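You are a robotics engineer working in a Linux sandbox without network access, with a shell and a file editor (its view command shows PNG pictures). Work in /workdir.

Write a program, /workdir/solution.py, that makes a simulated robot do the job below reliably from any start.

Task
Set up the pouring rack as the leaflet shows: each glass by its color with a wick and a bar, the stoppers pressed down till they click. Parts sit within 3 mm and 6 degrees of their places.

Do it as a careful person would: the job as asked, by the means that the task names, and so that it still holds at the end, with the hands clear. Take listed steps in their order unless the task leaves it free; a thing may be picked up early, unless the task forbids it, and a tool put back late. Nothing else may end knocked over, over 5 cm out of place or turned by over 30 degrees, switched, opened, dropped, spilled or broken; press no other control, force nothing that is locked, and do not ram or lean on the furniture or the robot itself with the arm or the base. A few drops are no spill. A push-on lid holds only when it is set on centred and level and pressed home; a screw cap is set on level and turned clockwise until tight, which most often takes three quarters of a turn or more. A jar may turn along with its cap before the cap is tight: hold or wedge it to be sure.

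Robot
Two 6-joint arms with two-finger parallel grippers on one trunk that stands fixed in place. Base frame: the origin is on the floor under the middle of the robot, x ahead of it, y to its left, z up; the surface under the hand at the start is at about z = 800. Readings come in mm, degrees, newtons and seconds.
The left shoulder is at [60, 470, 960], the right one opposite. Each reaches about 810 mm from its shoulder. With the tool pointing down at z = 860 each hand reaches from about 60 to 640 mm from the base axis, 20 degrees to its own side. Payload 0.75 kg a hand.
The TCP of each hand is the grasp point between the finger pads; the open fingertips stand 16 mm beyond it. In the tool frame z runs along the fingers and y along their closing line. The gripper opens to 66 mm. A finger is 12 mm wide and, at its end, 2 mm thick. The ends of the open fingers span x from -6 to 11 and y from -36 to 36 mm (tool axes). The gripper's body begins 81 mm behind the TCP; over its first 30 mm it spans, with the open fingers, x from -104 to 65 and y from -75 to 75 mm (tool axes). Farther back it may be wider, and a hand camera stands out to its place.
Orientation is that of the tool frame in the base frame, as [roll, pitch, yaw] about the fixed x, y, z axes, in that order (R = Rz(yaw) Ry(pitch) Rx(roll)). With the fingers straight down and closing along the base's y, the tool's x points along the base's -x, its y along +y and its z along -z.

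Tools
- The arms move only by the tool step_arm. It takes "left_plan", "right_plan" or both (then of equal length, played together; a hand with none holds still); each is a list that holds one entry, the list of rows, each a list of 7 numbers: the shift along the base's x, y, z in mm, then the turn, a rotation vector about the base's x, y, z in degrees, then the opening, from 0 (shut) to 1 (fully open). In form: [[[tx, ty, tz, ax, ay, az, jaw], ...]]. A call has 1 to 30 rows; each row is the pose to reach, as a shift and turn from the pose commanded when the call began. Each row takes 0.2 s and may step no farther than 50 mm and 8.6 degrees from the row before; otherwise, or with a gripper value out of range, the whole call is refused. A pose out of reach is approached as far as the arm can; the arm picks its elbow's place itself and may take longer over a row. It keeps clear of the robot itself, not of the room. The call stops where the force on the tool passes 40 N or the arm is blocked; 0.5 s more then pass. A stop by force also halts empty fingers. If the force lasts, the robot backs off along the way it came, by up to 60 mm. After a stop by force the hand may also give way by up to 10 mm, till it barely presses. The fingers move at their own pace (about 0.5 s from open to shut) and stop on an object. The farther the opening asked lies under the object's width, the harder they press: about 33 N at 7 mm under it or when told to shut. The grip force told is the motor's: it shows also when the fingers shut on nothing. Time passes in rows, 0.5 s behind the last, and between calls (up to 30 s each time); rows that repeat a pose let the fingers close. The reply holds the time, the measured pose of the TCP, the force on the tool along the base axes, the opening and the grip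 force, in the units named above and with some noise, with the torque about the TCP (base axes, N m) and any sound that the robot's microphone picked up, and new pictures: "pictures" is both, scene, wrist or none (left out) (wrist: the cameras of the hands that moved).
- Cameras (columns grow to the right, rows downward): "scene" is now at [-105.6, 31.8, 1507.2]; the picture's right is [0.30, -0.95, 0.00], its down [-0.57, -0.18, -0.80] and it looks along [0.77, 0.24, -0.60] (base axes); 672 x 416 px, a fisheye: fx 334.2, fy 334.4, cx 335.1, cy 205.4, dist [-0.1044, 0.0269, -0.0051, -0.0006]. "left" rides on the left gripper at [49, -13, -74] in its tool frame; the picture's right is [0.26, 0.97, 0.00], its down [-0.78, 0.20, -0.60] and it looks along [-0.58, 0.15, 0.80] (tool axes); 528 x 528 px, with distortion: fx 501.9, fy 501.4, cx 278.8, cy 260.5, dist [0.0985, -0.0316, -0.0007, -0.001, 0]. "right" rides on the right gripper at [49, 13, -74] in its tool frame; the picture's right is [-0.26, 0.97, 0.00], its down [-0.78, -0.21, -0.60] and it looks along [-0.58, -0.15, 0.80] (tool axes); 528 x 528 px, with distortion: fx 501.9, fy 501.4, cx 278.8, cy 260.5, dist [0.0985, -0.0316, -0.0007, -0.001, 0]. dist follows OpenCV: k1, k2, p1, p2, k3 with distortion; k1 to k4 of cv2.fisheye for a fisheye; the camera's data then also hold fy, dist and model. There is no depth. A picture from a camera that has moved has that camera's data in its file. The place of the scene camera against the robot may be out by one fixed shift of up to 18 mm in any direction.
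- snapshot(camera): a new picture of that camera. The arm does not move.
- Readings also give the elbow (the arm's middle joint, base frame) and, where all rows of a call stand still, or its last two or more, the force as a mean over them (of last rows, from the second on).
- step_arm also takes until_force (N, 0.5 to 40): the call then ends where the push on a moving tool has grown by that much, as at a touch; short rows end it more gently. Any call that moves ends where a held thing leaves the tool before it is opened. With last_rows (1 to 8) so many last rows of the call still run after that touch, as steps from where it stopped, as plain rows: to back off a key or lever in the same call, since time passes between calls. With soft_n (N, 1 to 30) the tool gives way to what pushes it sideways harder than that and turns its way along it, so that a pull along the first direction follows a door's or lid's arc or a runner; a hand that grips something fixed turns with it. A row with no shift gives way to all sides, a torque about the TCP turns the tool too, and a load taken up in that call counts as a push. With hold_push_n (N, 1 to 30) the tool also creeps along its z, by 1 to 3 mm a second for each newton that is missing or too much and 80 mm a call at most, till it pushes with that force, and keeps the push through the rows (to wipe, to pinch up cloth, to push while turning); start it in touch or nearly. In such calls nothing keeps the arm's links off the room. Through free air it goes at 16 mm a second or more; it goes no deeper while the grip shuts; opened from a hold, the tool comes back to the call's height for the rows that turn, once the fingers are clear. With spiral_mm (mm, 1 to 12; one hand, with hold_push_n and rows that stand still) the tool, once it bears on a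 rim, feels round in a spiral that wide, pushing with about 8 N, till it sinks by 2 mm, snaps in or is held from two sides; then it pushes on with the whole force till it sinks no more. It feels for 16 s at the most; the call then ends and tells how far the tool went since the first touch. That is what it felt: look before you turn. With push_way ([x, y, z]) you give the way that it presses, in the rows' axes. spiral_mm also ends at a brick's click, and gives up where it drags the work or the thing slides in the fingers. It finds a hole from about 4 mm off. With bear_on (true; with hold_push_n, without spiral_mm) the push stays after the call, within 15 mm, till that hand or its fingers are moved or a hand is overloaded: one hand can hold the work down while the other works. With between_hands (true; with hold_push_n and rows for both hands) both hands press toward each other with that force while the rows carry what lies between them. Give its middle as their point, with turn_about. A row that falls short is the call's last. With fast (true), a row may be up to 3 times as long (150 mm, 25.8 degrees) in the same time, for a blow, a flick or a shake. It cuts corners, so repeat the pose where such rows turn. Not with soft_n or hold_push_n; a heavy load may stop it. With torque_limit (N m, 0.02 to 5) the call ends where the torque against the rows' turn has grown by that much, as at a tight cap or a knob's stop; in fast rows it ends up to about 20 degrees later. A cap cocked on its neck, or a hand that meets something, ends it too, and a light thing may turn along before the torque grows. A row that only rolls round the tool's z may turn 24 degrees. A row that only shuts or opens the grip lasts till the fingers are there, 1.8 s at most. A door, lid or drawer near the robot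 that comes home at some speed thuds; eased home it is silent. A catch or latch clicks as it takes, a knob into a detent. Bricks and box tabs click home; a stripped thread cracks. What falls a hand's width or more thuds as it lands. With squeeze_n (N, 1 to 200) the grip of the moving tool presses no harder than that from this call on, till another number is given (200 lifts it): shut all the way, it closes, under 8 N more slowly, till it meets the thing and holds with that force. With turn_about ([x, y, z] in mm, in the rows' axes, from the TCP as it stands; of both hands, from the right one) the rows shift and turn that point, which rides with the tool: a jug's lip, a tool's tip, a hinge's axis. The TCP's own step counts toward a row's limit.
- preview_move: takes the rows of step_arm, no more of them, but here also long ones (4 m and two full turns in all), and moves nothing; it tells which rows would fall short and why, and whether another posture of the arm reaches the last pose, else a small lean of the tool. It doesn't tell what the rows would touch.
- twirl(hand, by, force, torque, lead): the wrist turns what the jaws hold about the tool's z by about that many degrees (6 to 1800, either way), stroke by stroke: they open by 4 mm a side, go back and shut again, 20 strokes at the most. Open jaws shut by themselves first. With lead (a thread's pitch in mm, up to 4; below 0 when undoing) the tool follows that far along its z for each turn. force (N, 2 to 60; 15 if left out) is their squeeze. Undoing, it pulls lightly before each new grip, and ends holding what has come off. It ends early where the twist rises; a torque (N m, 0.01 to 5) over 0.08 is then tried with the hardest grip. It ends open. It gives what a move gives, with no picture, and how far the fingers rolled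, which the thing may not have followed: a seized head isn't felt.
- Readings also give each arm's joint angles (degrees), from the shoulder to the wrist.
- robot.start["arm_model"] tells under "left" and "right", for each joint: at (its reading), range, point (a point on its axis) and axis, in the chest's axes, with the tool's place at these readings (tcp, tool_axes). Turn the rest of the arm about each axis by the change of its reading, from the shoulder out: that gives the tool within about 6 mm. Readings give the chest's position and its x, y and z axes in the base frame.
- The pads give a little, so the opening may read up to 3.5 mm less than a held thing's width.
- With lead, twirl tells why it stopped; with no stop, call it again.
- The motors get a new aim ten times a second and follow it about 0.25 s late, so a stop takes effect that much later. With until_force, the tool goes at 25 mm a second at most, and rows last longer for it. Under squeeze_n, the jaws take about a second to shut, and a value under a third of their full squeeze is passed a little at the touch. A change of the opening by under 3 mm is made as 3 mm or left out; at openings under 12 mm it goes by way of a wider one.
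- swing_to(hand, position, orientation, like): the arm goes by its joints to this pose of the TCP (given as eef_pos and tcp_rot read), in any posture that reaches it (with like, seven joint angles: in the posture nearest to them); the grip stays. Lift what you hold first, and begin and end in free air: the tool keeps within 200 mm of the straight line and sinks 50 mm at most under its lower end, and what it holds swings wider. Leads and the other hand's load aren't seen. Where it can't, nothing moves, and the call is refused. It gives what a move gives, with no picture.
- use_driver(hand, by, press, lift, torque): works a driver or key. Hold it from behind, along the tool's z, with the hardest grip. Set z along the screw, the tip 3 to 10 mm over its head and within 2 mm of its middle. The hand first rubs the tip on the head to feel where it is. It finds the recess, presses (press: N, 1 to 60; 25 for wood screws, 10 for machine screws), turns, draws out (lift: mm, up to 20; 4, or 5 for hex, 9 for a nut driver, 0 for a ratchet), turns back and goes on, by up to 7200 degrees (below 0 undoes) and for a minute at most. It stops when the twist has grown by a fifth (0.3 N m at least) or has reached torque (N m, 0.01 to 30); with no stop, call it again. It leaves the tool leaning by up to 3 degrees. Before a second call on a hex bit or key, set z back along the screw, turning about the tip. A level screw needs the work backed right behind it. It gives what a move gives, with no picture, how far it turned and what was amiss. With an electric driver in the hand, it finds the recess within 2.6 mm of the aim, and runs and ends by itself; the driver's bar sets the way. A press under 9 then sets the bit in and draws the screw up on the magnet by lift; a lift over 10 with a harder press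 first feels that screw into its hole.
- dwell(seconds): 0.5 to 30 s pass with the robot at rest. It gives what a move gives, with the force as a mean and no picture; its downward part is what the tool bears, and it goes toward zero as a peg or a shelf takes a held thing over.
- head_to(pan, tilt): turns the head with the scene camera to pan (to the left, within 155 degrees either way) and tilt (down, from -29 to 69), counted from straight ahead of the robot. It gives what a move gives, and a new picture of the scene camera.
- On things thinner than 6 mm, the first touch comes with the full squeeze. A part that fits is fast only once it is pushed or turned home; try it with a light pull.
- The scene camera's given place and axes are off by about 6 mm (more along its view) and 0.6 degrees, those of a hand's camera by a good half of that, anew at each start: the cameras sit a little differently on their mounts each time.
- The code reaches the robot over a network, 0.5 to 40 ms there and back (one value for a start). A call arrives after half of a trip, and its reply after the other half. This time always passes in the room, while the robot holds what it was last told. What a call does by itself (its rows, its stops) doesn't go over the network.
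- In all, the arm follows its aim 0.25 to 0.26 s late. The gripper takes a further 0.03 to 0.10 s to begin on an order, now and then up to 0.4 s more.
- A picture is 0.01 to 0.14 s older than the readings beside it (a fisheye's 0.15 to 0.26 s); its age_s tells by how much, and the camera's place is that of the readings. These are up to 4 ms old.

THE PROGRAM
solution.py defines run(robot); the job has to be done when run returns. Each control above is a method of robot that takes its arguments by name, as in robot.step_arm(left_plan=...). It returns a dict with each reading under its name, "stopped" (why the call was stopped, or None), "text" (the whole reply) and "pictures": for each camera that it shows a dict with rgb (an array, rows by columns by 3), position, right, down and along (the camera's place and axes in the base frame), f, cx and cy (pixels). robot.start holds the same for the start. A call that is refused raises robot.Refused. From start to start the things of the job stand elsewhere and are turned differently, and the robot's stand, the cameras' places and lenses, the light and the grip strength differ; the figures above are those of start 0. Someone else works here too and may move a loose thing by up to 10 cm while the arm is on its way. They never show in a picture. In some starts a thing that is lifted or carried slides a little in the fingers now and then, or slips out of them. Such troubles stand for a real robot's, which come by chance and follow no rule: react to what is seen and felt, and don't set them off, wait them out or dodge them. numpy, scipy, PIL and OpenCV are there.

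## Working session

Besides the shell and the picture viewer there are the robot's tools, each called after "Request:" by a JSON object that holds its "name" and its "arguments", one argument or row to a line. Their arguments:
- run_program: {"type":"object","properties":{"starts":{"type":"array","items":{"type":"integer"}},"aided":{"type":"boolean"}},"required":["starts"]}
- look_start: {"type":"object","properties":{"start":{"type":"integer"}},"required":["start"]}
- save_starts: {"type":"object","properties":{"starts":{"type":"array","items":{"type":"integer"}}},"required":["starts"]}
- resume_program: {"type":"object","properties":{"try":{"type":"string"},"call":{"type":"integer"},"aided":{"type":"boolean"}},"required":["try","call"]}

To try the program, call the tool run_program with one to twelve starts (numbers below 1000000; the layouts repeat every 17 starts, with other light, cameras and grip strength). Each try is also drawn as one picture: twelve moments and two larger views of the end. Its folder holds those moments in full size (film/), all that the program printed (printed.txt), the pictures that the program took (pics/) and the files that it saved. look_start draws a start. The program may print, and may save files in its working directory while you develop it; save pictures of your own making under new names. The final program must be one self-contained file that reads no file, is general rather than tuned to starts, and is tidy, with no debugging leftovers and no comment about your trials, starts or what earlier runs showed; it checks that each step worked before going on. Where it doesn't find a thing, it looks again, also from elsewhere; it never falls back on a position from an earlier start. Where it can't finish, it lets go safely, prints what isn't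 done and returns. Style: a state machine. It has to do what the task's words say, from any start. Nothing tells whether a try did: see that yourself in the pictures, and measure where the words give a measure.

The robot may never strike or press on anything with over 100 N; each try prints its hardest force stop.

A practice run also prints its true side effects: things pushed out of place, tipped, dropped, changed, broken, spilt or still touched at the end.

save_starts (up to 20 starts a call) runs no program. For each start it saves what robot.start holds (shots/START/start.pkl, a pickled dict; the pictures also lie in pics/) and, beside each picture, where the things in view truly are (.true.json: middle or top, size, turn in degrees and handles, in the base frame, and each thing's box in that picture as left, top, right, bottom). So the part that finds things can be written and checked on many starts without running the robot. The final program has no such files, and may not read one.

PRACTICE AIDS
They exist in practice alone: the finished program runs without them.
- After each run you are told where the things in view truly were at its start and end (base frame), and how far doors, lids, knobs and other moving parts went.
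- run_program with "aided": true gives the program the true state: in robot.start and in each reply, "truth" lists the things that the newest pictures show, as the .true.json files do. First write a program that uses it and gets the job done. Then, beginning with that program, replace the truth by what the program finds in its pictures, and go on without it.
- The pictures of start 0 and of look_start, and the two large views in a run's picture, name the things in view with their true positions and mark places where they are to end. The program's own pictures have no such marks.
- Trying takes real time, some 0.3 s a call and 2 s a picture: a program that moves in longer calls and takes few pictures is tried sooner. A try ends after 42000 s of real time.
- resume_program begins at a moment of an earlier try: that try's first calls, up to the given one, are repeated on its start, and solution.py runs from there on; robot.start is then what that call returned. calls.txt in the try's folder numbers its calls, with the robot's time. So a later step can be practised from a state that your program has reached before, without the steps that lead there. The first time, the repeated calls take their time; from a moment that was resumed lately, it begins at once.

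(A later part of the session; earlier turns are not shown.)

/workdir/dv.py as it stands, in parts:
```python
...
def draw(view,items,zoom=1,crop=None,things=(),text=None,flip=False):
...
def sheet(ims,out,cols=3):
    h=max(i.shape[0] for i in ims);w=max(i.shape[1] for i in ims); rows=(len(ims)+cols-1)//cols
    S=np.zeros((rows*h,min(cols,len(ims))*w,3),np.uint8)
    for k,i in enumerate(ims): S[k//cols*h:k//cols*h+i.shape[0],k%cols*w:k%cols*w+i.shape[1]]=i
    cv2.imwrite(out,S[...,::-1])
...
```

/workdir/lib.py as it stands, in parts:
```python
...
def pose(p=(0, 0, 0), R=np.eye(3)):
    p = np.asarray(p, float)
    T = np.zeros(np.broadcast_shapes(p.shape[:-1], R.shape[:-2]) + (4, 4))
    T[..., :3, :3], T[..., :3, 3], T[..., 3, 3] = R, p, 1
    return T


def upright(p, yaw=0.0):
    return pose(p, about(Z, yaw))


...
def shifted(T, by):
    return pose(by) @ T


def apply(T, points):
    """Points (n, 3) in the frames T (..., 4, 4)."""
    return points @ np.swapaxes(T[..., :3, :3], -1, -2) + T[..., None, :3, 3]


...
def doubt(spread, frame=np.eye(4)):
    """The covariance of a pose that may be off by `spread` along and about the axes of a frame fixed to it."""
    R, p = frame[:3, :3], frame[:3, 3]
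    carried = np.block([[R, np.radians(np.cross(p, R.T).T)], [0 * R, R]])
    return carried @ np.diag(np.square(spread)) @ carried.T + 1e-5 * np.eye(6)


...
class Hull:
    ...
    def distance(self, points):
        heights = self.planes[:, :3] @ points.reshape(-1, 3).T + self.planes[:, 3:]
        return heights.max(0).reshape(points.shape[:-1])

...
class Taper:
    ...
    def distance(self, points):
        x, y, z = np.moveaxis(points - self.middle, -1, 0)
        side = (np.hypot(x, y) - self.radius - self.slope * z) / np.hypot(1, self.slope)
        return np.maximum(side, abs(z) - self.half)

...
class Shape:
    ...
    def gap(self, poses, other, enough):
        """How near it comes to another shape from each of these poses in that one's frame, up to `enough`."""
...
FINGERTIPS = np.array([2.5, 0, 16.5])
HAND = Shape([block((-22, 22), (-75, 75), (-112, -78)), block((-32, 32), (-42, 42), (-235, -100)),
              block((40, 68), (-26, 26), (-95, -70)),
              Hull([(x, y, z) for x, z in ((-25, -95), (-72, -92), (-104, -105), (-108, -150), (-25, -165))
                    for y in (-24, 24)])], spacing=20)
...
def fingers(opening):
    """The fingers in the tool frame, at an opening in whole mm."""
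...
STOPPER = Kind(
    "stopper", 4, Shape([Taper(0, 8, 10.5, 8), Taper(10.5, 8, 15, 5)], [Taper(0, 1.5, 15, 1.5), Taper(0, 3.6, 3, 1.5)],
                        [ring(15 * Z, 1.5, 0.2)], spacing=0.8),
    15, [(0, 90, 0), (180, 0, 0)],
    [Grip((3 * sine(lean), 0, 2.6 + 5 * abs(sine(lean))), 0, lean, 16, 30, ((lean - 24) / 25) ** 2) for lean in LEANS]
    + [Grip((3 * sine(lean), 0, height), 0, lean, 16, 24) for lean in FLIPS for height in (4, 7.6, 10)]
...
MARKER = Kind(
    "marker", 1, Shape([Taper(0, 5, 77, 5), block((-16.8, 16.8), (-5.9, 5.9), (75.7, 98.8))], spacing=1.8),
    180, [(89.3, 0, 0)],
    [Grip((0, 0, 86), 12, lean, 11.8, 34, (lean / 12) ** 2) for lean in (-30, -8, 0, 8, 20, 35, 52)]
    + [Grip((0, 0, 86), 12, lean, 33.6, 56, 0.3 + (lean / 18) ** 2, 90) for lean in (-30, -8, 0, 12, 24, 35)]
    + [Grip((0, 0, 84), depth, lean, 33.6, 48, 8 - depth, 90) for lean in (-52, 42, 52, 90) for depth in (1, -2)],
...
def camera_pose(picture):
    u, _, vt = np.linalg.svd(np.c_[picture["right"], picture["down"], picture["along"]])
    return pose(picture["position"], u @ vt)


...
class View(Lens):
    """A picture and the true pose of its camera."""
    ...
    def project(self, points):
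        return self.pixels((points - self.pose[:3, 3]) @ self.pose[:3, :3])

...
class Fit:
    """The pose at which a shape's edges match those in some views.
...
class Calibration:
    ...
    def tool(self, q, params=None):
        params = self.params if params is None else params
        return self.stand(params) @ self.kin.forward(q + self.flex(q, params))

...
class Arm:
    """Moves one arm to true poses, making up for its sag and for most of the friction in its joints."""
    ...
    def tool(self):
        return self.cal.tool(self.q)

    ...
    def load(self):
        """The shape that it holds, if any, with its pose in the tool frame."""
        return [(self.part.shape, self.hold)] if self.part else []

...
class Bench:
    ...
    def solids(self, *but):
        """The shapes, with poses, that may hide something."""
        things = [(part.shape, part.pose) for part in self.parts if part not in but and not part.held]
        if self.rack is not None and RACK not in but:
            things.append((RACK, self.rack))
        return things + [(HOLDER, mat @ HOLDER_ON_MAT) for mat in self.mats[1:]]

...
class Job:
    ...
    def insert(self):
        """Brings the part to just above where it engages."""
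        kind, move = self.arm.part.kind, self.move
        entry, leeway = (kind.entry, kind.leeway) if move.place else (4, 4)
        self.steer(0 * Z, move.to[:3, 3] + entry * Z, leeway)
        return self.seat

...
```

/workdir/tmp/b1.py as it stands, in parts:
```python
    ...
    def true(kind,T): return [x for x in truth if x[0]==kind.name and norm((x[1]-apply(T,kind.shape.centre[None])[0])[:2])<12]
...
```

```bash
cd /workdir && cat src/70_job*; cat dev.py rec.py; cat tmp/cs.sh; free -m; nproc
```

```text
# ------------------------------------------------------------------------------------- the job

class Job:
    """The state machine. Each state is a method that returns the next one; Trouble leads to `recover`."""

    PATIENCE = 30
    GOOD_SHIFT, GOOD_TURN = 2.4, 4.5

    def __init__(self, robot):
        self.robot = robot
        self.arms = [Arm(robot, side) for side in ("left", "right")]
        self.bench, self.steps = Bench(), leaflet_steps()
        self.planner = Planner(self.bench, self.arms)
        self.arm = self.move = self.failed = None
        self.troubles = self.decisions = self.dead_ends = 0

    def run(self):
        state = self.overview
        while state:
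            try:
                state = state()
            except Trouble as trouble:
                print(f"{state.__name__}: {trouble}")
                self.failed, self.troubles = state, self.troubles + 1
                state = self.recover if self.troubles < self.PATIENCE + 5 and state != self.finish else None
        undone = [str(place) for step in self.steps for place in step if not place.part]
        print("Not done: " + ", ".join(undone) if undone else "The rack is set up.")

    # ---- moving and looking

    def travel(self, T):
        if not (way := self.planner.way(self.arm, T)):
            raise Trouble(f"the {self.arm.side} arm has no free way")
        self.arm.follow(way)

    def use(self, arm):
        """Parks the arm that was at work, unless it goes on."""
        if self.arm and self.arm is not arm:
            self.travel(self.arm.parking)
        self.arm = arm

    def looks_from(self, tools):
        """The views from those of some tool poses that there is a way to."""
        for T in tools:
            if way := self.planner.way(self.arm, T):
                self.arm.follow(way)
                yield self.arm.look()

    def look_at(self, points, around, *but):
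        """Two close views of some points, from above the tool pose `around`."""
        views = list(self.looks_from(self.planner.vantages(self.arm, around, points, self.bench.solids(*but))))
        if len(views) < 2:
            raise Trouble(f"the {self.arm.side} arm has no place to look from")
        return views

    def look_over(self, arm, spots, distance=300):
        self.use(arm)
        arm.grip(FULL_OPENING)
        return list(self.looks_from(self.planner.tour(arm, spots, distance)))

    def refit(self, part, views, shift, lean):
        """Looks for a part of the rack near where it was last seen."""
        fit = Fit(part.shape, part.pose, unsure(part.kind, part.pose, shift, lean, 4), views, self.bench.solids(part))
        if fit.matched > 0.45:
            part.pose = fit.pose
        return fit.matched > 0.45

    def steer(self, point, target, leeway):
        """Brings a point of the held part down on a target, and checks by a look that it is there."""
        arm, move = self.arm, self.move
        self.travel(pose(target + 30 * Z, move.to[:3, :3]) @ pose(-point) @ inv(arm.hold))
        for _ in range(5):
            hold = arm.hold
            arm.close_in(arm.held(point), target, (move.to @ inv(hold))[:3, :3], 18)
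            arm.look()
            if norm(untwist(inv(hold) @ arm.hold)) > 7:
                raise Trouble(f"the {arm.part} has slid in the fingers")
            if norm(arm.off(arm.held(point), target)[:2]) < leeway:
                return
        raise Trouble(f"the {arm.part} does not come over its place")

    # ---- states

    def overview(self):
        """Finds the rack, the mats and the leaflet with the head's camera."""
        for arm in (*self.arms, None):
            self.use(arm)
        for pan, tilt_ in ((0, 48), (-12, 54), (12, 42)):
            picture = self.robot.head_to(pan=pan, tilt=tilt_)["pictures"]["scene"]
            view = View(picture, camera_pose(picture))
            rack = find_rack(view, (400, -40), 240, range(0, 360, 4))
            view.pose[2, 3] += TABLE - rack.pose[2, 3]
            mats = [find_mat(view, rack.pose[:2, 3] + [0, side * 300]) for side in (1, -1)]
            leaflet = Fit(LEAFLET, shifted(mats[1].pose, [130, 25, 0]), doubt([15, 25, 0.1, 0.1, 1, 4]), [view])
            if min(fit.matched for fit in (rack, *mats, leaflet)) > 0.5:
                self.bench.rack, self.bench.leaflet, *self.bench.mats = (
                    upright([*fit.pose[:2, 3], TABLE], heading(fit.pose[:3, 0])) for fit in (rack, leaflet, *mats))
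                return self.calibrate
        raise Trouble("the rack and the mats are not found")

    def calibrate(self):
        """Each arm learns from pictures of the rack where its tool truly is. They show the dots' colours, too."""
        rack = self.bench.rack
        for arm in reversed(self.arms):
            self.use(arm)
            views = []
            for view in self.looks_from(map(arm.cal.tool, self.planner.rack_views(arm, 12))):
                doubtful = 1 + 4 * (len(arm.cal.sightings) < 3)
                fit = find_rack(view, rack[:2, 3], 15 * doubtful, heading(rack[:3, 0]) + np.arange(-6, 7, 3),
                                TABLE + np.arange(-doubtful, doubtful + 1) * 7, (4, 4, 6, 2, 2, 2))
                if fit.matched > 0.55:
                    arm.cal.add(arm.q, rack, inv(view.pose) @ fit.pose, fit.covariance)
                    view.pose = rack @ inv(fit.pose) @ view.pose
                    views.append(view)
            if len(views) < 7:
                raise Trouble(f"the {arm.side} hand's camera does not show the rack")
        self.bench.dots = {seat: colour(views, apply(rack, ring(np.r_[at, RACK_TOP], 4, 2)[:, :3]), ())
                           for seat, at in DOTS.items()}
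        return self.survey

    def survey(self):
        """Looks over both mats for the parts."""
        mats, views = self.bench.mats, []
        for i, arm in enumerate(self.arms):
            tour = self.look_over(arm, apply(mats[i], np.mgrid[-160:161:40, -220:221:40, 4:5].reshape(3, -1).T))
            mats[i] = Fit(MAT, mats[i], doubt([4, 4, 1, 0.2, 0.2, 1]), tour).pose
            views += tour
        take_stock(self.bench, views)
        return self.choose

    def search(self):
        """Looks for missing parts where they were last seen and all over, then again from nearer; or gives them up."""
        bench = self.bench
        areas = [(mat[:3, 3], 280) for mat in bench.mats] + [(bench.rack[:3, 3], 220)]
        kinds = [part.centre for part in bench.lost or bench.parts if part.kind in bench.missing()]
        areas.sort(key=lambda area: norm(area[0] - (kinds[-1] if kinds else bench.mats[1][:3, 3])))
        areas = [(part.centre, 120) for part in bench.lost] + areas
        for distance, (centre, radius) in itertools.product((280, 200), areas):
            grid = np.mgrid[-1:1:11j, -1:1:11j, 0:1].reshape(3, -1).T
            spots = np.r_[centre[:2], TABLE + 4] + radius * grid[norm(grid, axis=1) < 1.1]
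            arm = min(self.arms, key=lambda arm: norm(centre - arm.kin.shoulder))
            take_stock(bench, self.look_over(arm, spots, distance), fallen=distance < 280)
            if not bench.missing():
                break
        bench.written_off += bench.missing()
        return self.choose

    def choose(self):
        """Decides on the next move, in the leaflet's order. What lies amiss on the rack comes first."""
        bench, planner, self.move = self.bench, self.planner, None
        if bench.missing():
            return self.search
        bench.lost.clear()
        places = next(filter(None, ([place for place in step if not place.part] for step in self.steps)), None)
        self.decisions += 1
        if not places or self.decisions > 3 * self.PATIENCE:
            return self.finish
        parts = [part for part in bench.loose() if part.kind is places[0].kind]
        for part in sorted(filter(bench.on_rack, bench.loose()), key=lambda part: -part.centre[2]):
            self.move = self.move or (part in parts and planner.next_move([part], places)) or planner.aside(part)
        if parts and not self.move:
            self.move = planner.next_move(parts, places) or planner.clearing(parts, places)
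        if self.move:
            return self.locate
        self.dead_ends += 1
        for part in parts:
            bench.lose(part)
        return self.search if parts and self.dead_ends < 3 else self.finish

    def locate(self):
        """Looks closely at the part, and sees whether anything has been moved."""
        move, part = self.move, self.move.part
        self.use(move.arm)
        move.arm.grip(FULL_OPENING)
        views = self.look_at(apply(part.pose, part.shape.skin), part.pose @ move.turn @ move.grip.pose, part)
        return self.choose if take_stock(self.bench, views) else self.pick

    def pick(self):
        """Takes a last look at the part, grips it, lifts it and checks that it is in the fingers."""
        arm, part, grip, things = self.arm, self.move.part, self.move.grip, self.bench.solids(self.move.part)
        T = self.bench.rested(part) @ self.move.turn @ grip.pose
        arm.grip(grip.opening)
        self.travel(shifted(T, 40 * Z))
        if views := showing([arm.look()], part.shape, part.pose, things, 0.3):
            fit = Fit(part.shape, part.pose, unsure(part.kind, part.pose, 1.5, 1, 2), views, things)
            if fit.matched < 0.3 or norm((fit.pose - part.pose)[:2, 3]) > 4:
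                self.bench.lose(part)
                return self.choose
        tips = apply(T, FINGERTIPS[None])[0]
        for leeway in (1.8, 2.2, 3.5):
            arm.close_in(FINGERTIPS, tips, T[:3, :3], 18)
            if arm.push > arm.TOUCH:
                raise Trouble(f"the fingers touch something on their way to the {part}")
            if norm(arm.off(FINGERTIPS, tips)) < leeway:
                break
        else:
            raise Trouble(f"the fingers do not get to the {part}")
        arm.grip(0)
        if not grip.fits(arm.width):
            raise Trouble(f"the fingers shut to {arm.width} mm on the {part}")
        arm.part, part.held = part, True
        arm.hold = arm.taken = inv(grip.pose @ twist(untwist(inv(T) @ arm.tool) * [1, 0, 1, 0, 1, 0]))
        arm.sounds.clear()
        arm.rise(50 if self.bench.on_rack(part) else 35)
        arm.look()
        return self.carry

    def carry(self):
        """Takes the part to above its place, and measures that anew by the rack or by the seat's glass."""
        arm, move, bench = self.arm, self.move, self.bench
        kind, place = arm.part.kind, move.place
        if (T := self.planner.like_turn(move, move.to)) is None:
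            return self.put_down
        move.to = T
        if not place:
            return self.insert
        around = shifted(T @ inv(arm.hold), kind.start * Z)
        if place.below:
            glass = place.under(GLASS).part
            points = np.vstack([ring(RIM * Z, 25, 8)[:, :3], np.outer(np.arange(70, 106 if kind is not WICK else 0), Z)])
            views = self.look_at(apply(glass.pose, points), around, glass, place.under(WICK).part)
            if not self.refit(glass, views, 1.5, 0.3):
                raise Trouble(f"the {glass} is not seen in the rack")
            move.to[:3, 3] = apply(glass.pose, (place.local[2, 3] - RACK_FLOOR) * Z[None])[0]
        else:
            points = ring((RACK_TOP - RACK_FLOOR) * Z, 25 if place.seat else 6, 2)[:, :3]
            views = self.look_at(apply(T, points), around, RACK)
            fit = Fit(RACK, bench.rack, doubt([2, 2, 1, 0.1, 0.1, 0.5]), views, bench.solids(RACK))
            if fit.matched < 0.45:
                raise Trouble("the rack is not seen")
            move.to[:3, 3] = (fit.pose @ place.local)[:3, 3]
        if kind.mouth is None:
            return self.insert
        if not self.refit(place.under(WICK).part, views, 1, 1.5):
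            raise Trouble(f"the {place.under(WICK)} is not seen")
        return self.thread

    def thread(self):
        """Sets the hole of a bar or a stopper on the wick's tip and slides it down."""
        arm, move, kind = self.arm, self.move, self.arm.part.kind
        tip = apply(move.place.under(WICK).part.pose, WICK_LENGTH * Z[None])[0]
        self.steer(kind.mouth, tip + 2 * Z, kind.leeway)
        arm.lower(arm.held(kind.mouth), tip - 9 * Z)
        if arm.off(arm.held(kind.mouth), tip)[2] < 5:
            raise Trouble(f"the {arm.part} does not go on the wick")
        arm.close_in(arm.held(0 * Z), move.to[:3, 3] + kind.entry * Z, (move.to @ inv(arm.hold))[:3, :3], 15)
        return self.seat

    def insert(self):
        """Brings the part to just above where it engages."""
        kind, move = self.arm.part.kind, self.move
        entry, leeway = (kind.entry, kind.leeway) if move.place else (4, 4)
        self.steer(0 * Z, move.to[:3, 3] + entry * Z, leeway)
        return self.seat

    def seat(self):
        """Lowers the part the last of the way; feels for the hole where it catches; presses a stopper till it clicks."""
        arm, move = self.arm, self.move

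        def left():
            return -arm.off(arm.held(0 * Z), move.to[:3, 3])[2]

        arm.lower(arm.held(0 * Z), move.to[:3, 3])
        if move.place and arm.part.kind is STOPPER:
            arm.press(33, lambda: "snap" in arm.sounds)
            arm.let_up()
            if "snap" not in arm.sounds:
                raise Trouble("the stopper does not click")
            return self.release
        arm.press(4, lambda: left() < 2)
        if left() > 2.5 and move.place and arm.part.kind in (GLASS, MARKER):
            arm.feel_in(3 + move.attempts)
        arm.let_up()
        if left() > 2.5:
            arm.look()
        if left() > (3 if move.place and arm.part.kind is not WICK else 7):
            raise Trouble(f"the {arm.part} stops {left():.0f} mm above its place")
        return self.release

    def release(self):
        arm, part = self.arm, self.arm.part
        part.pose, part.held, arm.part = arm.tool @ arm.hold, False, None
        arm.grip(self.move.grip.opening)
        arm.rise(45)
        arm.grip(FULL_OPENING)
        return self.verify if self.move.place else self.choose

    def verify(self):
        """Checks that the part stays in its place, and that a bar is on its wick."""
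        move, part, place = self.move, self.move.part, self.move.place
        views = self.look_at(apply(move.to, part.shape.skin), move.to @ inv(self.arm.hold), part)
        part.pose = move.to
        if not self.refit(part, views, 2, 3):
            self.bench.lose(part)
            raise Trouble(f"the {place} is not seen in its place")
        error = untwist(pose(-part.shape.centre) @ inv(move.to) @ part.pose @ pose(part.shape.centre))
        if norm(error[:3]) > self.GOOD_SHIFT or norm(error[3:]) > self.GOOD_TURN:
            raise Trouble(f"the {place} is off by {norm(error[:3]):.1f} mm and {norm(error[3:]):.1f} degrees")
        if part.kind is BAR:
            wick = place.below.part
            if not self.refit(wick, views, 1, 2) or norm((inv(wick.pose) @ part.pose)[:2, 3]) > 3:
                wick.place = place.below.part = None
                raise Trouble(f"the {place} is not on its wick")
        part.place, place.part = place, part
        return self.choose

    def put_down(self):
        """Finds a free spot for the part in the hand, so that it can be gripped anew."""
        arm, move = self.arm, self.move
        arm.part.pose = arm.tool @ arm.hold
        for T in self.planner.relays(arm.part):
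            if (T := self.planner.like_turn(move, T)) is not None:
                move.to, move.place = T, None
                return self.insert
        return self.let_go

    def let_go(self):
        """Lowers the part over the roomiest free spot till it touches, however it is held, and opens the fingers."""
        arm, part = self.arm, self.arm.part
        spots, room = self.bench.free_spots(part)
        spot = spots[np.argmax(np.minimum(room, 90) - abs(norm(spots - arm.kin.shoulder, axis=1) - 450) / 3)]
        R = about(Z, heading(spot - arm.kin.shoulder) - arm.q[0]) @ arm.tool[:3, :3]
        lowest = min(apply(arm.hold, part.shape.skin), key=lambda point: (R @ point)[2])
        self.travel(pose(spot + 25 * Z - R @ lowest, R))
        arm.lower(lowest, spot - 8 * Z)
        arm.grip(FULL_OPENING)
        return self.recover

    def recover(self):
        """Backs off, sees whether the part is still in the hand, and decides how to go on."""
        arm, move = self.arm, self.move
        if arm and arm.part and not move.grip.fits(arm.width):
            arm.part.pose = arm.tool @ arm.hold
            self.bench.lose(arm.part)
            arm.part = None
        if arm:
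            if move and not arm.part and arm.opening < move.grip.opening:
                arm.grip(move.grip.opening)
            arm.rise(45)
        if arm and arm.part:
            move.attempts += 1
            if move.attempts < 4 and self.troubles < self.PATIENCE:
                arm.look()
                return self.carry
            self.planner.setbacks[move.place, arm, move.grip] += 3
            return self.put_down if move.attempts < 6 else self.let_go
        if self.troubles >= (self.PATIENCE if self.bench.parts else 3):
            return self.finish
        if not self.bench.parts:
            return self.overview
        if move:
            self.planner.setbacks[move.part, arm, move.grip] += 3
        return self.choose

    def finish(self):
        """Takes the hands clear."""
        self.use(None)


def run(robot):
    Job(robot).run()
REPLAY=None
import time,builtins
TRACE=[]
def tr(*a): TRACE.append(' '.join(map(str,a)))
def f1(v): return '['+' '.join('%.1f'%x for x in np.ravel(v))+']'
_look=Arm.look
def look(self):
    n=len(self.robot.log); tk=self.taken
    try: return _look(self)
    finally:
        self.robot.log[n][2].update(cam=self.tool@self.cal.mount(),tool=self.tool,width=self.width,hold=self.hold,held=self.part and self.part.kind.name)
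        if self.part: tr('   hold@%d'%n,f1(untwist(self.hold@JOB.move.grip.pose)),'w',self.width,'SLIDE' if self.taken is not tk else '')
Arm.look=look
_fit=Fit.__init__
NAMES={id(RACK):'rack',id(MAT):'mat',id(LEAFLET):'leaflet',**{id(k.shape):k.name for k in KINDS}}
def fit(self,shape,guess,prior,views,things=(),**k):
    _fit(self,shape,guess,prior,views,things,**k); R=JOB.robot
    if R.tag not in('overview','calibrate','survey','search') and not k:
        d=np.r_[apply(self.pose,shape.centre[None])[0]-apply(guess,shape.centre[None])[0],rotvec(self.pose[:3,:3]@guess[:3,:3].T)]
        tr('     fit',NAMES[id(shape)],len(views),'%.2f/%.2f'%(self.matched,self.worst),f1(d))
        R.log[-1][2].setdefault('fits',[]).append((NAMES[id(shape)],self.pose,self.matched))
Fit.__init__=fit
_ci=Arm.close_in
def close_in(self,point,target,R,height):
    _ci(self,point,target,R,height); tr('   close_in off',f1(self.off(point,target)),'rot',f1(rotvec(self.tool[:3,:3]@R.T)),'F',self.force,'q',self.q.round())
Arm.close_in=close_in
_cmd=Arm.command
def command(self,rows,rest=2,**how):
    try: _cmd(self,rows,rest,**how)
    finally:
        r=self.robot.log[-1][2]; r.update(tool=self.tool,side=self.side)
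        if how: tr('   cmd@%d'%(len(self.robot.log)-1),'spiral F',self.force)
        if r.get('heard'): tr('   cmd@%d'%(len(self.robot.log)-1),r.get('heard'),'F',self.force)
Arm.command=command
_low=Arm.lower
def lower(self,point,target):
    F=self.force; _low(self,point,target); tr('   lower off',f1(self.off(point,target)),'dF %.1f'%(self.force-F))
Arm.lower=lower
_add=Calibration.add
def add(self,q,known,seen,cov):
    self.errs=getattr(self,'errs',[])+[norm(untwist(inv(known)@self.tool(q)@self.mount()@seen)[:3])]
    _add(self,q,known,seen,cov)
Calibration.add=add
def traced(name):
    f=getattr(Job,name)
    def g(self):
        self.robot.tag=name; t=time.process_time(); n=len(self.robot.log); m=self.move
        tr(f'{name}@{n-1}',*([m.part,m.arm.side,'lean',round(np.degrees(np.arctan2(m.grip.pose[0,2],-m.grip.pose[2,2]))),'from',m.part.centre.round(),'tilt',tilt(m.part.pose).round(),'to',m.place or m.to[:3,3].round()] if name=='locate' else []))
        try: return f(self)
        except Trouble as e: tr('TROUBLE',name,len(self.robot.log)-1,e); raise
        finally:
            self.robot.log[-1][2]['bench']=dict(rack=self.bench.rack,mats=list(self.bench.mats),leaflet=self.bench.leaflet,parts=[(p.kind.name,p.pose,p.seat) for p in self.bench.parts if not p.held],placed=[bool(p.place) for p in self.bench.parts if not p.held])
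            self.robot.log[-1][2]['cal']={a.side:a.cal.params for a in self.arms}
            if name=='calibrate': tr('  ',*[f1(getattr(a.cal,'errs',[])) for a in self.arms])
            if time.process_time()-t>8: tr('   cpu %.0f'%(time.process_time()-t))
    g.__name__=name
    setattr(Job,name,g)
for name in 'overview calibrate survey choose locate pick carry thread insert seat click release verify recover search inspect finish put_down let_go relocate'.split():
    if hasattr(Job,name): traced(name)
def run(robot):
    global JOB
    R=Rec(robot,REPLAY); JOB=Job(R)
    try: JOB.run()
    finally:
        R.save(); open('trace.txt','w').write('\n'.join(TRACE)+'\n'); print('calls',len(R.log),'cpu %.0f'%time.process_time())
import pickle,glob
class Rec:
    """dev: records all replies; replays those of an earlier run up to a call"""
    def __init__(s,robot,replay=None):
        s.robot=robot; s.start=robot.start; s.Refused=robot.Refused; s.tag=''; s.old=[]
        if replay:
            s.old=pickle.load(open(glob.glob(f'/workdir/runs/{replay[0]}*/log.pkl')[0],'rb'))[:replay[1]+1]; s.start=s.old[0][2]
        s.log=[('start',{},dict(s.start),'')]
    def __getattr__(s,name):
        def call(**kw):
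            if len(s.log)<len(s.old):
                n,_,r,_=s.old[len(s.log)]; assert n==name,(len(s.log),n,name)
            else: r=getattr(s.robot,name)(**kw)
            s.log.append((name,kw,dict(r),s.tag)); return r
        return call
    def save(s): pickle.dump(s.log,open('log.pkl','wb'))
np.set_printoptions(suppress=True,linewidth=200,precision=2)
#!/bin/bash
# compact trace: one line per move
awk '/^locate/{printf "\n%s",$0} /^TROUBLE|^search|^recover|^inspect|^put_down|^let_go/{printf "\n  !! %s",$0} /close_in off/{printf " c%s,%s,%s",$3,$4,$5} /lower off/{printf " L%s,%s,%s/%s",$3,$4,$5,$7} /cmd@/{printf " %s%s",$2,$4} /^verify/{v=1} v&&/     fit/{printf " V%s:%s,%s,%s,%s,%s,%s",$4,$5,$6,$7,$8,$9,$10; v=0}' $1/trace.txt | sed 's/locate//; s/ of the [a-z]* seat//; s/from \[[^]]*\] //; s/tilt [01].0 //; s/[][]//g'; echo
               total        used        free      shared  buff/cache   available
Mem:            3984         379        3133          13         704        3605
Swap:              0           0           0
2
```

```bash
cd /workdir && ls runs | tail -30; ls runs/022_start28 | head; ls runs/022_start28/pics | wc -l; head -30 runs/022_start28/printed.txt; sed -n '1,5p' runs/022_start28/calls.txt; cat tmp/v.py; cat dv.py
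```

```text
019_start13
019_start2
019_start4
019_start6
019_start7
020_start7
021_start19
021_start20
021_start22
021_start24
021_start25
021_start26
021_start27
021_start28
021_start29
021_start31
021_start32
021_start33
022_start22
022_start25
022_start26
022_start28
022_start29
022_start33
022_start34
022_start35
022_start38
022_start40
022_start41
022_start47
calls.txt
film
film.png
pics
printed.txt
solution.py
4160
pick: the fingers touch something on their way to the stopper
pick: the fingers do not get to the marker
pick: the fingers do not get to the marker
pick: the fingers do not get to the marker
pick: the fingers do not get to the marker
pick: the fingers shut to 0.0 mm on the marker
pick: the fingers shut to 0.0 mm on the marker
pick: the fingers shut to 0.0 mm on the marker
pick: the fingers shut to 0.0 mm on the marker
pick: the fingers shut to 0.0 mm on the marker
pick: the fingers shut to 0.0 mm on the marker
pick: the fingers shut to 0.0 mm on the marker
pick: the fingers shut to 0.0 mm on the marker
pick: the fingers shut to 0.0 mm on the marker
pick: the fingers shut to 0.0 mm on the marker
pick: the fingers shut to 0.0 mm on the marker
Not done: marker
1 4.4 s step_arm
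2 8.4 s step_arm
3 9.6 s head_to
4 14.1 s step_arm
5 14.2 s snapshot
"""v.py RUN a b [cols] [size]: the looks between calls a..b with the held part and fits drawn"""
import sys; sys.path.insert(0,'/workdir')
from dv import *
L=load(sys.argv[1]); idx=[]
for tok in sys.argv[2].split(','):
    a,*b=tok.split('-'); idx+=range(int(a),int(b[0] if b else a)+1)
cols=int(sys.argv[3]) if len(sys.argv)>3 else 4; size=int(sys.argv[4]) if len(sys.argv)>4 else 380
ims=[]
for i in idx:
    n,kw,r,t=L[i]
    if 'cam' not in r: continue
    v=view_of(r); items=[]
    if r.get('held'): v.riders=v.riders[:1]; items.append((KIND[r['held']].shape,r['tool']@r['hold']))
    for name,T,m in r.get('fits',[])[-3:]:
        if name=='rack': items.append((RACK,T))
        if name in KIND and name!=r.get('held'): items.append((KIND[name].shape,T))
    if len(sys.argv)>5 and sys.argv[5]=='rack' and all(s is not RACK for s,_ in items): items.append((RACK,[T for x in L[:i+1] for nm,T,m in x[2].get('fits',[]) if nm=='rack'][-1])); v=view_of(r); v.riders=v.riders[:1]
    if len(sys.argv)>5 and sys.argv[5]=='raw': items=[]
    im=cv2.resize(draw(v,items),(size,size),interpolation=cv2.INTER_AREA); cv2.putText(im,f'{i} {t} w{r["width"]}',(4,14),0,.45,(255,255,0),1,cv2.LINE_AA); ims.append(im)
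sheet(ims,'/workdir/tmp/a.png',cols=cols)
"""dev drawing helpers"""
import sys; sys.path.insert(0,'/workdir')
from lib import *
import pickle,time
np.set_printoptions(suppress=True,linewidth=200,precision=2)
def load(run):
    import glob
    return pickle.load(open((glob.glob(f'/workdir/runs/{run}/log.pkl')+glob.glob(f'/workdir/runs/{run}*/log.pkl'))[0],'rb'))
def head(s):
    import glob
    return load(glob.glob(f'/workdir/runs/01[34]_start{s}')[0].split('/')[-1])
def draw(view,items,zoom=1,crop=None,things=(),text=None,flip=False):
    im=np.clip(view.rgb,0,255).astype(np.uint8); o=np.zeros(2)
    if crop is not None:
        c,h=crop; o=np.rint(np.array(c)-h); im=cv2.warpAffine(im,np.float32([[1,0,-o[0]],[0,1,-o[1]]]),(2*h,2*h))
    im=cv2.resize(im,None,fx=zoom,fy=zoom,interpolation=cv2.INTER_CUBIC)
    cols=[(255,0,255),(0,255,0),(0,200,255),(255,255,0)]
    for k,(shape,T) in enumerate(items):
        e=view.outline(shape,T,things) if isinstance(shape,Shape) else shape
        if len(e)==0: continue
        for p in (view.project(apply(T,e[:,:3]))-o+.5)*zoom-.5:
            if abs(p).max()<1e4: cv2.circle(im,(int(p[0]*16),int(p[1]*16)),14,cols[k%4],-1,cv2.LINE_AA,4)
    if flip: im=np.ascontiguousarray(im[::-1,::-1])
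    if text: cv2.putText(im,text,(4,14),0,.45,(255,255,0),1,cv2.LINE_AA)
    return im
def sheet(ims,out,cols=3):
    h=max(i.shape[0] for i in ims);w=max(i.shape[1] for i in ims); rows=(len(ims)+cols-1)//cols
    S=np.zeros((rows*h,min(cols,len(ims))*w,3),np.uint8)
    for k,i in enumerate(ims): S[k//cols*h:k//cols*h+i.shape[0],k%cols*w:k%cols*w+i.shape[1]]=i
    cv2.imwrite(out,S[...,::-1])
KIND={k.name:k for k in KINDS}
def view_of(r):
    side,p=list(r['pictures'].items())[0]; back=inv(r['cam'])@r['tool']
    riders=[(fingers(round(r['width'])),back)]+([(KIND[r['held']].shape,back@r['hold'])] if r.get('held') else [])
    v=View(p,r['cam'],riders); v.side=side; v.r=r; return v
def views_of(L,tag): return [view_of(r) for n,kw,r,t in L if t==tag and 'cam' in r]
```

```bash
cd /workdir && ls runs/022_start22; cat runs/022_start22/printed.txt | tail; tail -3 runs/022_start22/calls.txt; ls runs/022_start22/pics | tail -3; for d in runs/022_*; do echo $d $(wc -l < $d/calls.txt) $(tail -1 $d/calls.txt | cut -c1-80); done
```

```text
pics
printed.txt
solution.py
137_right.png
139_right.json
139_right.png
runs/022_start22
runs/022_start25 845 845 1469.9 s step_arm
runs/022_start26
runs/022_start28 5068 5068 11327.1 s step_arm
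runs/022_start29
runs/022_start33
runs/022_start34
runs/022_start35
runs/022_start38
runs/022_start40
runs/022_start41
runs/022_start47 1664 1664 3185.2 s snapshottail: cannot open 'runs/022_start22/calls.txt' for reading: No such file or directory
bash: runs/022_start22/calls.txt: No such file or directory
tail: cannot open 'runs/022_start22/calls.txt' for reading: No such file or directory
bash: runs/022_start26/calls.txt: No such file or directory
tail: cannot open 'runs/022_start26/calls.txt' for reading: No such file or directory
bash: runs/022_start29/calls.txt: No such file or directory
tail: cannot open 'runs/022_start29/calls.txt' for reading: No such file or directory
bash: runs/022_start33/calls.txt: No such file or directory
tail: cannot open 'runs/022_start33/calls.txt' for reading: No such file or directory
bash: runs/022_start34/calls.txt: No such file or directory
tail: cannot open 'runs/022_start34/calls.txt' for reading: No such file or directory
bash: runs/022_start35/calls.txt: No such file or directory
tail: cannot open 'runs/022_start35/calls.txt' for reading: No such file or directory
bash: runs/022_start38/calls.txt: No such file or directory
tail: cannot open 'runs/022_start38/calls.txt' for reading: No such file or directory
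bash: runs/022_start40/calls.txt: No such file or directory
tail: cannot open 'runs/022_start40/calls.txt' for reading: No such file or directory
bash: runs/022_start41/calls.txt: No such file or directory
tail: cannot open 'runs/022_start41/calls.txt' for reading: No such file or directory
```

```bash
cd /workdir && cat runs/022_start28/pics/139_right.json | head -c 900; echo; python3 - <<'E'
import glob,json,os,numpy as np
fs=sorted(glob.glob('runs/022_start28/pics/*.json'),key=lambda f:int(os.path.basename(f).split('_')[0]))
for f in fs:
    i=int(os.path.basename(f).split('_')[0])
    if 100<i<900:
        j=json.load(open(f)); p=np.array(j['position'])
        if 'right' in f and p[1]<-180: print(i,p.round(),np.round(j['along'],2),end=' | ')
E
```

```text
{"position": [384.8, -228.5, 1141.0], "right": [-0.4644, -0.8781, -0.1153], "down": [-0.8838, 0.4511, 0.1246], "along": [-0.0574, 0.1597, -0.9855], "f": 501.9, "cx": 278.8, "cy": 260.5, "fy": 501.4, "dist": [0.0985, -0.0316, -0.0007, -0.001, 0], "model": "radial", "age_s": 0.112}
114 [ 330. -453. 1160.] [-0.1   0.13 -0.99] | 116 [ 384. -553. 1150.] [-0.01  0.21 -0.98] | 118 [ 375. -298. 1155.] [-0.16  0.12 -0.98] | 121 [ 577. -502. 1151.] [-0.34  0.12 -0.93] | 123 [ 568. -211. 1162.] [-0.16  0.06 -0.99] | 128 [ 473. -428. 1145.] [ 0.08  0.09 -0.99] | 130 [ 549. -377. 1095.] [-0.08  0.39 -0.92] | 132 [ 477. -527. 1145.] [ 0.1   0.39 -0.92] | 134 [ 393. -368. 1069.] [-0.2   0.62 -0.75] | 137 [ 412. -352. 1146.] [ 0.02  0.15 -0.99] | 139 [ 385. -228. 1141.] [-0.06  0.16 -0.99] | 141 [ 487. -213. 1147.] [-0.11  0.17 -0.98] | 143 [ 369. -505. 1144.] [ 0.04  0.17 -0.98] | 489 [ 442. -231.  941.] [ 0.34 -0.16 -0.93] | 491 [ 421. -273.  942.] [ 0.34 -0.16 -0.93] | 494 [ 465. -272.  958.] [ 0.33 -0.14 -0.93] | 501 [ 464.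 -274.  951.] [ 0.34 -0.14 -0.93] | 535 [ 526. -364.  935.] [-0.42  0.15 -0.9 ] | 537 [ 523. -321.  932.] [-0.43  0.15 -0.89] | 540 [ 482. -342.  948.] [-0.44  0.2  -0.88] | 547 [ 479. -342.  940.] [-0.44  0.19 -0.88] | 581 [ 508. -203.  960.] [-0.26  0.16 -0.95] | 583 [ 491. -268.  960.] [-0.26  0.16 -0.95] | 586 [ 464. -225.  951.] [-0.25  0.16 -0.96] | 594 [ 466. -227.  942.] [-0.26  0.15 -0.95] | 629 [ 505. -379.  938.] [-0.24  0.12 -0.96] | 631 [ 480. -424.  958.] [-0.24  0.14 -0.96] | 634 [ 460. -406.  951.] [-0.23  0.19 -0.96] | 641 [ 458. -408.  942.] [-0.23  0.19 -0.95] | 674 [ 395. -360.  944.] [ 0.12 -0.1  -0.99] | 676 [ 440. -382.  944.] [ 0.11 -0.1  -0.99] | 679 [ 417. -379.  962.] [ 0.13 -0.12 -0.98] | 686 [ 416. -380.  954.] [ 0.13 -0.12 -0.98] | 721 [ 364. -244.  944.] [ 0.17 -0.01 -0.98] | 723 [ 361. -198.  945.] [ 0.16 -0.02 -0.99] | 726 [ 344. -218.  963.] [ 0.16 -0.02 -0.99] | 733 [ 342. -219.  956.] [ 0.14 -0.02 -0.99] | 769 [ 328. -551.  923.] [-0.45  0.33 -0.83] | 771 [ 374. -510.  920.] [-0.46  0.33 -0.82] | 774 [ 348. -501.  938.] [-0.41  0.24 -0.88] | 782 [ 344. -500.  932.] [-0.41  0.23 -0.88] | 818 [ 396. -271.  940.] [-0.16 -0.02 -0.99] | 820 [ 374. -339.  938.] [-0.15 -0.03 -0.99] | 823 [ 355. -315.  952.] [-0.18 -0.01 -0.98] | 832 [ 389. -271.  939.] [-0.07 -0.05 -1.  ] | 834 [ 362. -311.  936.] [-0.07 -0.05 -1.  ] | 837 [ 346. -312.  956.] [-0.08 -0.06 -1.  ] | 844 [ 342. -313.  948.] [-0.08 -0.07 -0.99] | 878 [ 263. -187.  994.] [ 0.16 -0.53 -0.83] | 880 [ 307. -232.  991.] [ 0.16 -0.53 -0.83] | 882 [ 366. -256. 1141.] [-0.17  0.06 -0.98] | 884 [ 394. -317. 1134.] [-0.14  0.15 -0.98] | 887 [ 389. -202. 1142.] [-0.1  -0.04 -0.99] | 890 [ 199. -362. 1130.] [ 0.14  0.3  -0.94] | 892 [ 259. -371. 1126.] [ 0.    0.13 -0.99] | 894 [ 460. -346.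 1050.] [-0.56  0.35 -0.75] | 896 [ 521. -222. 1128.] [-0.11  0.17 -0.98] | 898 [ 407. -219. 1126.] [-0.1   0.16 -0.98] | 
```

```bash
cd /workdir && python3 - <<'E'
import cv2,numpy as np
from dv import sheet
ims=[]
for i in (721,723,726,733,769,818,820,823,832,834,837,844):
    im=cv2.imread(f'runs/022_start28/pics/{i}_right.png')[...,::-1].copy(); im=cv2.resize(im,(380,380)); cv2.putText(im,str(i),(4,14),0,.5,(255,255,0),1); ims.append(im)
sheet(ims,'tmp/a.png',cols=4)
E
```

```text
(no output)
```

View /workdir/tmp/a.png

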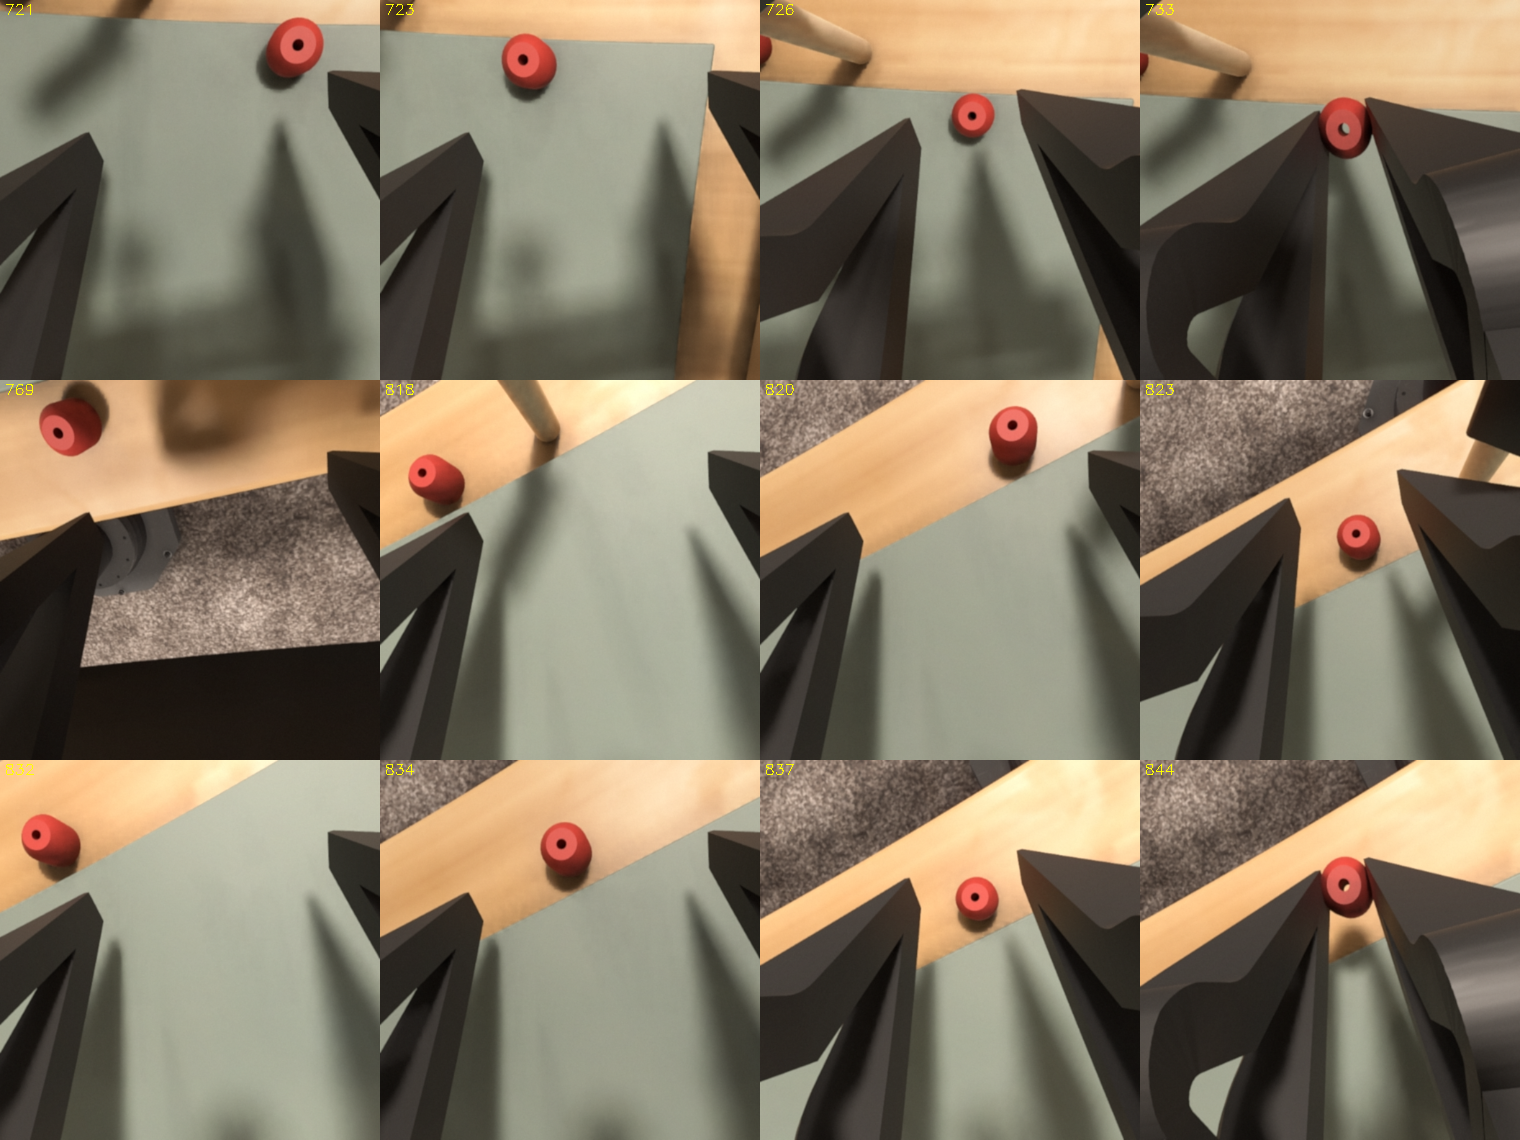

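```bash
cd /workdir && export OMP_NUM_THREADS=1 OPENBLAS_NUM_THREADS=1; ls shots/11 shots/11/pics; python3 - <<'E'
import json,glob
for f in glob.glob('shots/11/pics/*scene*.true.json'):
    j=json.load(open(f)); 
    for t in (j if isinstance(j,list) else j['things']):
        if 'marker' in str(t) or 'stopper' in str(t): print(t)
E
cat tmp/st.py; python3 - <<'E'
import cv2
im=cv2.imread('/workdir/runs/022_start28/pics/823_right.png'); cv2.imwrite('/workdir/tmp/a.png',cv2.resize(im,None,fx=1.6,fy=1.6))
E
```

```text
shots/11:
pics
start.pkl

shots/11/pics:
000_left.json
000_left.png
000_left.true.json
000_right.json
000_right.png
000_right.true.json
000_scene.json
000_scene.png
000_scene.true.json
{'name': 'scent marker', 'centre': [321.0, -271.0, 849.0], 'size': [34.0, 12.0, 99.0], 'yaw': 126.0, 'tilt': 0, 'foot_top_z': [800.0, 899.0], 'box': [370, 260, 383, 291]}
{'name': 'wick stopper', 'centre': [345.0, -222.0, 815.0], 'size': [16.0, 16.0, 15.0], 'yaw': 70.0, 'tilt': 0, 'foot_top_z': [808.0, 823.0]}
{'name': 'wick stopper', 'centre': [320.0, -317.0, 807.0], 'size': [16.0, 16.0, 15.0], 'yaw': -169.0, 'tilt': 0, 'foot_top_z': [800.0, 815.0]}
"""job_at(run,i): the Job as it stood after call i"""
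import sys,os; sys.path.insert(0,'/workdir'); sys.path.insert(0,'/workdir/tmp')
from dv import *
from scipy.optimize import least_squares
class Fake:
    class Refused(Exception): pass
    def __init__(s,start): s.start=start
def cal_params(L,arm):
    for n,kw,r,t in L[::-1]:
        if 'cal' in r: return r['cal'][arm.side]
    rows=[]
    for n,kw,r,t in L:
        if r.get('side')==arm.side and t not in('overview','calibrate') and 'tool' in r:
            arm.read(r); rows.append((arm.q,r['tool']))
    q,T=map(np.array,zip(*rows[::3]))
    p=least_squares(lambda p:np.r_[untwist(inv(T)@arm.cal.tool(q,p)).ravel(),1e-3*p],np.zeros(24)).x
    r=[r for n,kw,r,t in L if 'cam' in r and arm.side in r['pictures'] and t!='calibrate'][-1]
    p[18:]=untwist(inv(arm.cal.nominal_mount)@inv(r['tool'])@r['cam']); return p
def job_at(L,i):
    J=Job(Fake(L[0][2])); b=J.bench
    for arm in J.arms:
        arm.cal.params=cal_params(L,arm)
        arm.read([r for n,kw,r,t in L[:i+1] if arm.side+'_eef_pos' in r][-1]); arm.sounds=[]
    J.arm=[a for a in J.arms if a.side==[r['side'] for n,kw,r,t in L[:i+1] if 'side' in r][-1]][0]
    B=[r['bench'] for n,kw,r,t in L[:i+1] if 'bench' in r][-1]; b.rack,b.mats,b.leaflet=B['rack'],B['mats'],B['leaflet']
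    for (k,T,s),placed in zip(B['parts'],B['placed']):
        p=Part(KIND[k],T); p.seat=s; b.parts.append(p)
        if placed:
            pl=min((pl for st in J.steps for pl in st if pl.kind is p.kind),key=lambda pl:norm((b.rack@pl.local-T)[:3,3])); pl.part=p; p.place=pl
    return J
```

View /workdir/tmp/a.png

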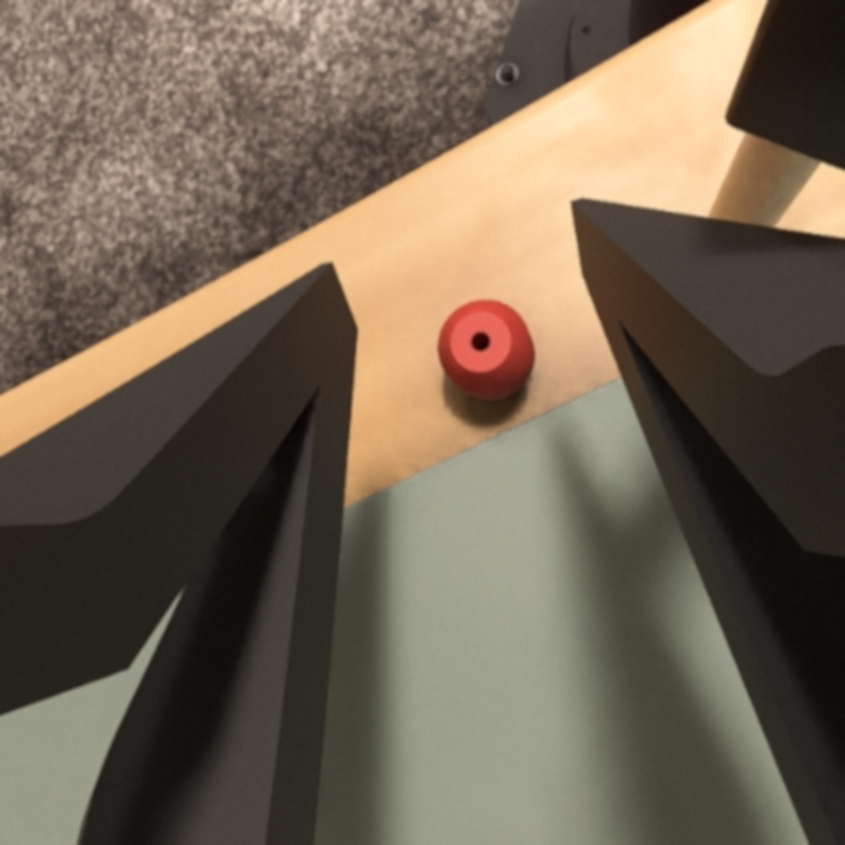

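```bash
cd /workdir && export OMP_NUM_THREADS=1 OPENBLAS_NUM_THREADS=1; cat > tmp/c28.py <<'E'
import sys; sys.path.insert(0,'/workdir')
from dv import *
import json,pickle
def pic(i):
    j=json.load(open(f'runs/022_start28/pics/{i}_right.json')); j['rgb']=cv2.imread(f'runs/022_start28/pics/{i}_right.png')[...,::-1]; return j
st=pickle.load(open('shots/11/start.pkl','rb'))
class R: start=st
arm=Arm(R,'right'); M=arm.cal.nominal_mount
mk=upright([321,-271,800],126); sp=upright([320,-317,800])
p=pic(823); cam=camera_pose(p); v=View(p,cam)
# shift camera so that stopper projects right
from scipy.optimize import least_squares
obs=[(np.array([320,-317,815.]),np.array([481,342])/1.6)]
def res(x):
    v.pose=shifted(cam,x); return np.r_[v.project(obs[0][0][None])[0]-obs[0][1], 0.3*(x[2]+8)]
x=least_squares(res,np.zeros(3)).x; print(x); res(x)
f=Fit(STOPPER.shape,sp,doubt([2,2,8,.1,.1,0]),[v]); print(f.matched,f.pose[:3,3])
v.pose=shifted(v.pose,sp[:3,3]-f.pose[:3,3]); tool=v.pose@inv(M)
print('tips',apply(tool,FINGERTIPS[None]),'z axis',tool[:3,2],'x',tool[:3,0])
for dz in (0,10,20,30,40,45):
    T=shifted(tool,-dz*Z); print(dz,HAND.gap((inv(mk)@T)[None],MARKER.shape,50),[round(float(s.distance(apply(inv(T)@mk,MARKER.shape.skin)).min()),1) for s in HAND.solids],fingers(30).gap((inv(mk)@T)[None],MARKER.shape,50))
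T=shifted(tool,-40*Z); print(apply(inv(T)@mk,MARKER.shape.solids[1].corners))
cv2.imwrite('tmp/a.png',draw(v,[(MARKER.shape,mk),(STOPPER.shape,sp)],1.5)[...,::-1])
E
python3 tmp/c28.py
```

```text
[ -2.83 -11.3   -8.  ]
0.5667870036101083 [ 319.79 -316.65  800.94]
tips [[ 319.92 -321.34  847.36]] z axis [-0.67  0.27 -0.7 ] x [-0.69  0.14  0.71]
0 [41.55] [60.2, 82.2, 52.2, 80.9] [13.15]
10 [37.31] [53.2, 75.2, 45.2, 74.4] [14.65]
20 [32.76] [46.3, 68.3, 38.3, 70.6] [16.48]
30 [30.07] [39.3, 61.3, 31.3, 72.2] [19.09]
40 [24.35] [37.8, 54.4, 24.4, 72.5] [19.09]
45 [23.13] [35.9, 50.9, 23.1, 76.0] [19.09]
[[ 46.09  49.05 -30.72]
 [ 62.56  51.14 -46.77]
 [ 51.67  39.68 -26.21]
 [ 68.14  41.77 -42.27]
 [ 63.47  69.25 -10.25]
 [ 79.94  71.34 -26.31]
 [ 69.05  59.89  -5.75]
 [ 85.52  61.98 -21.8 ]]
```

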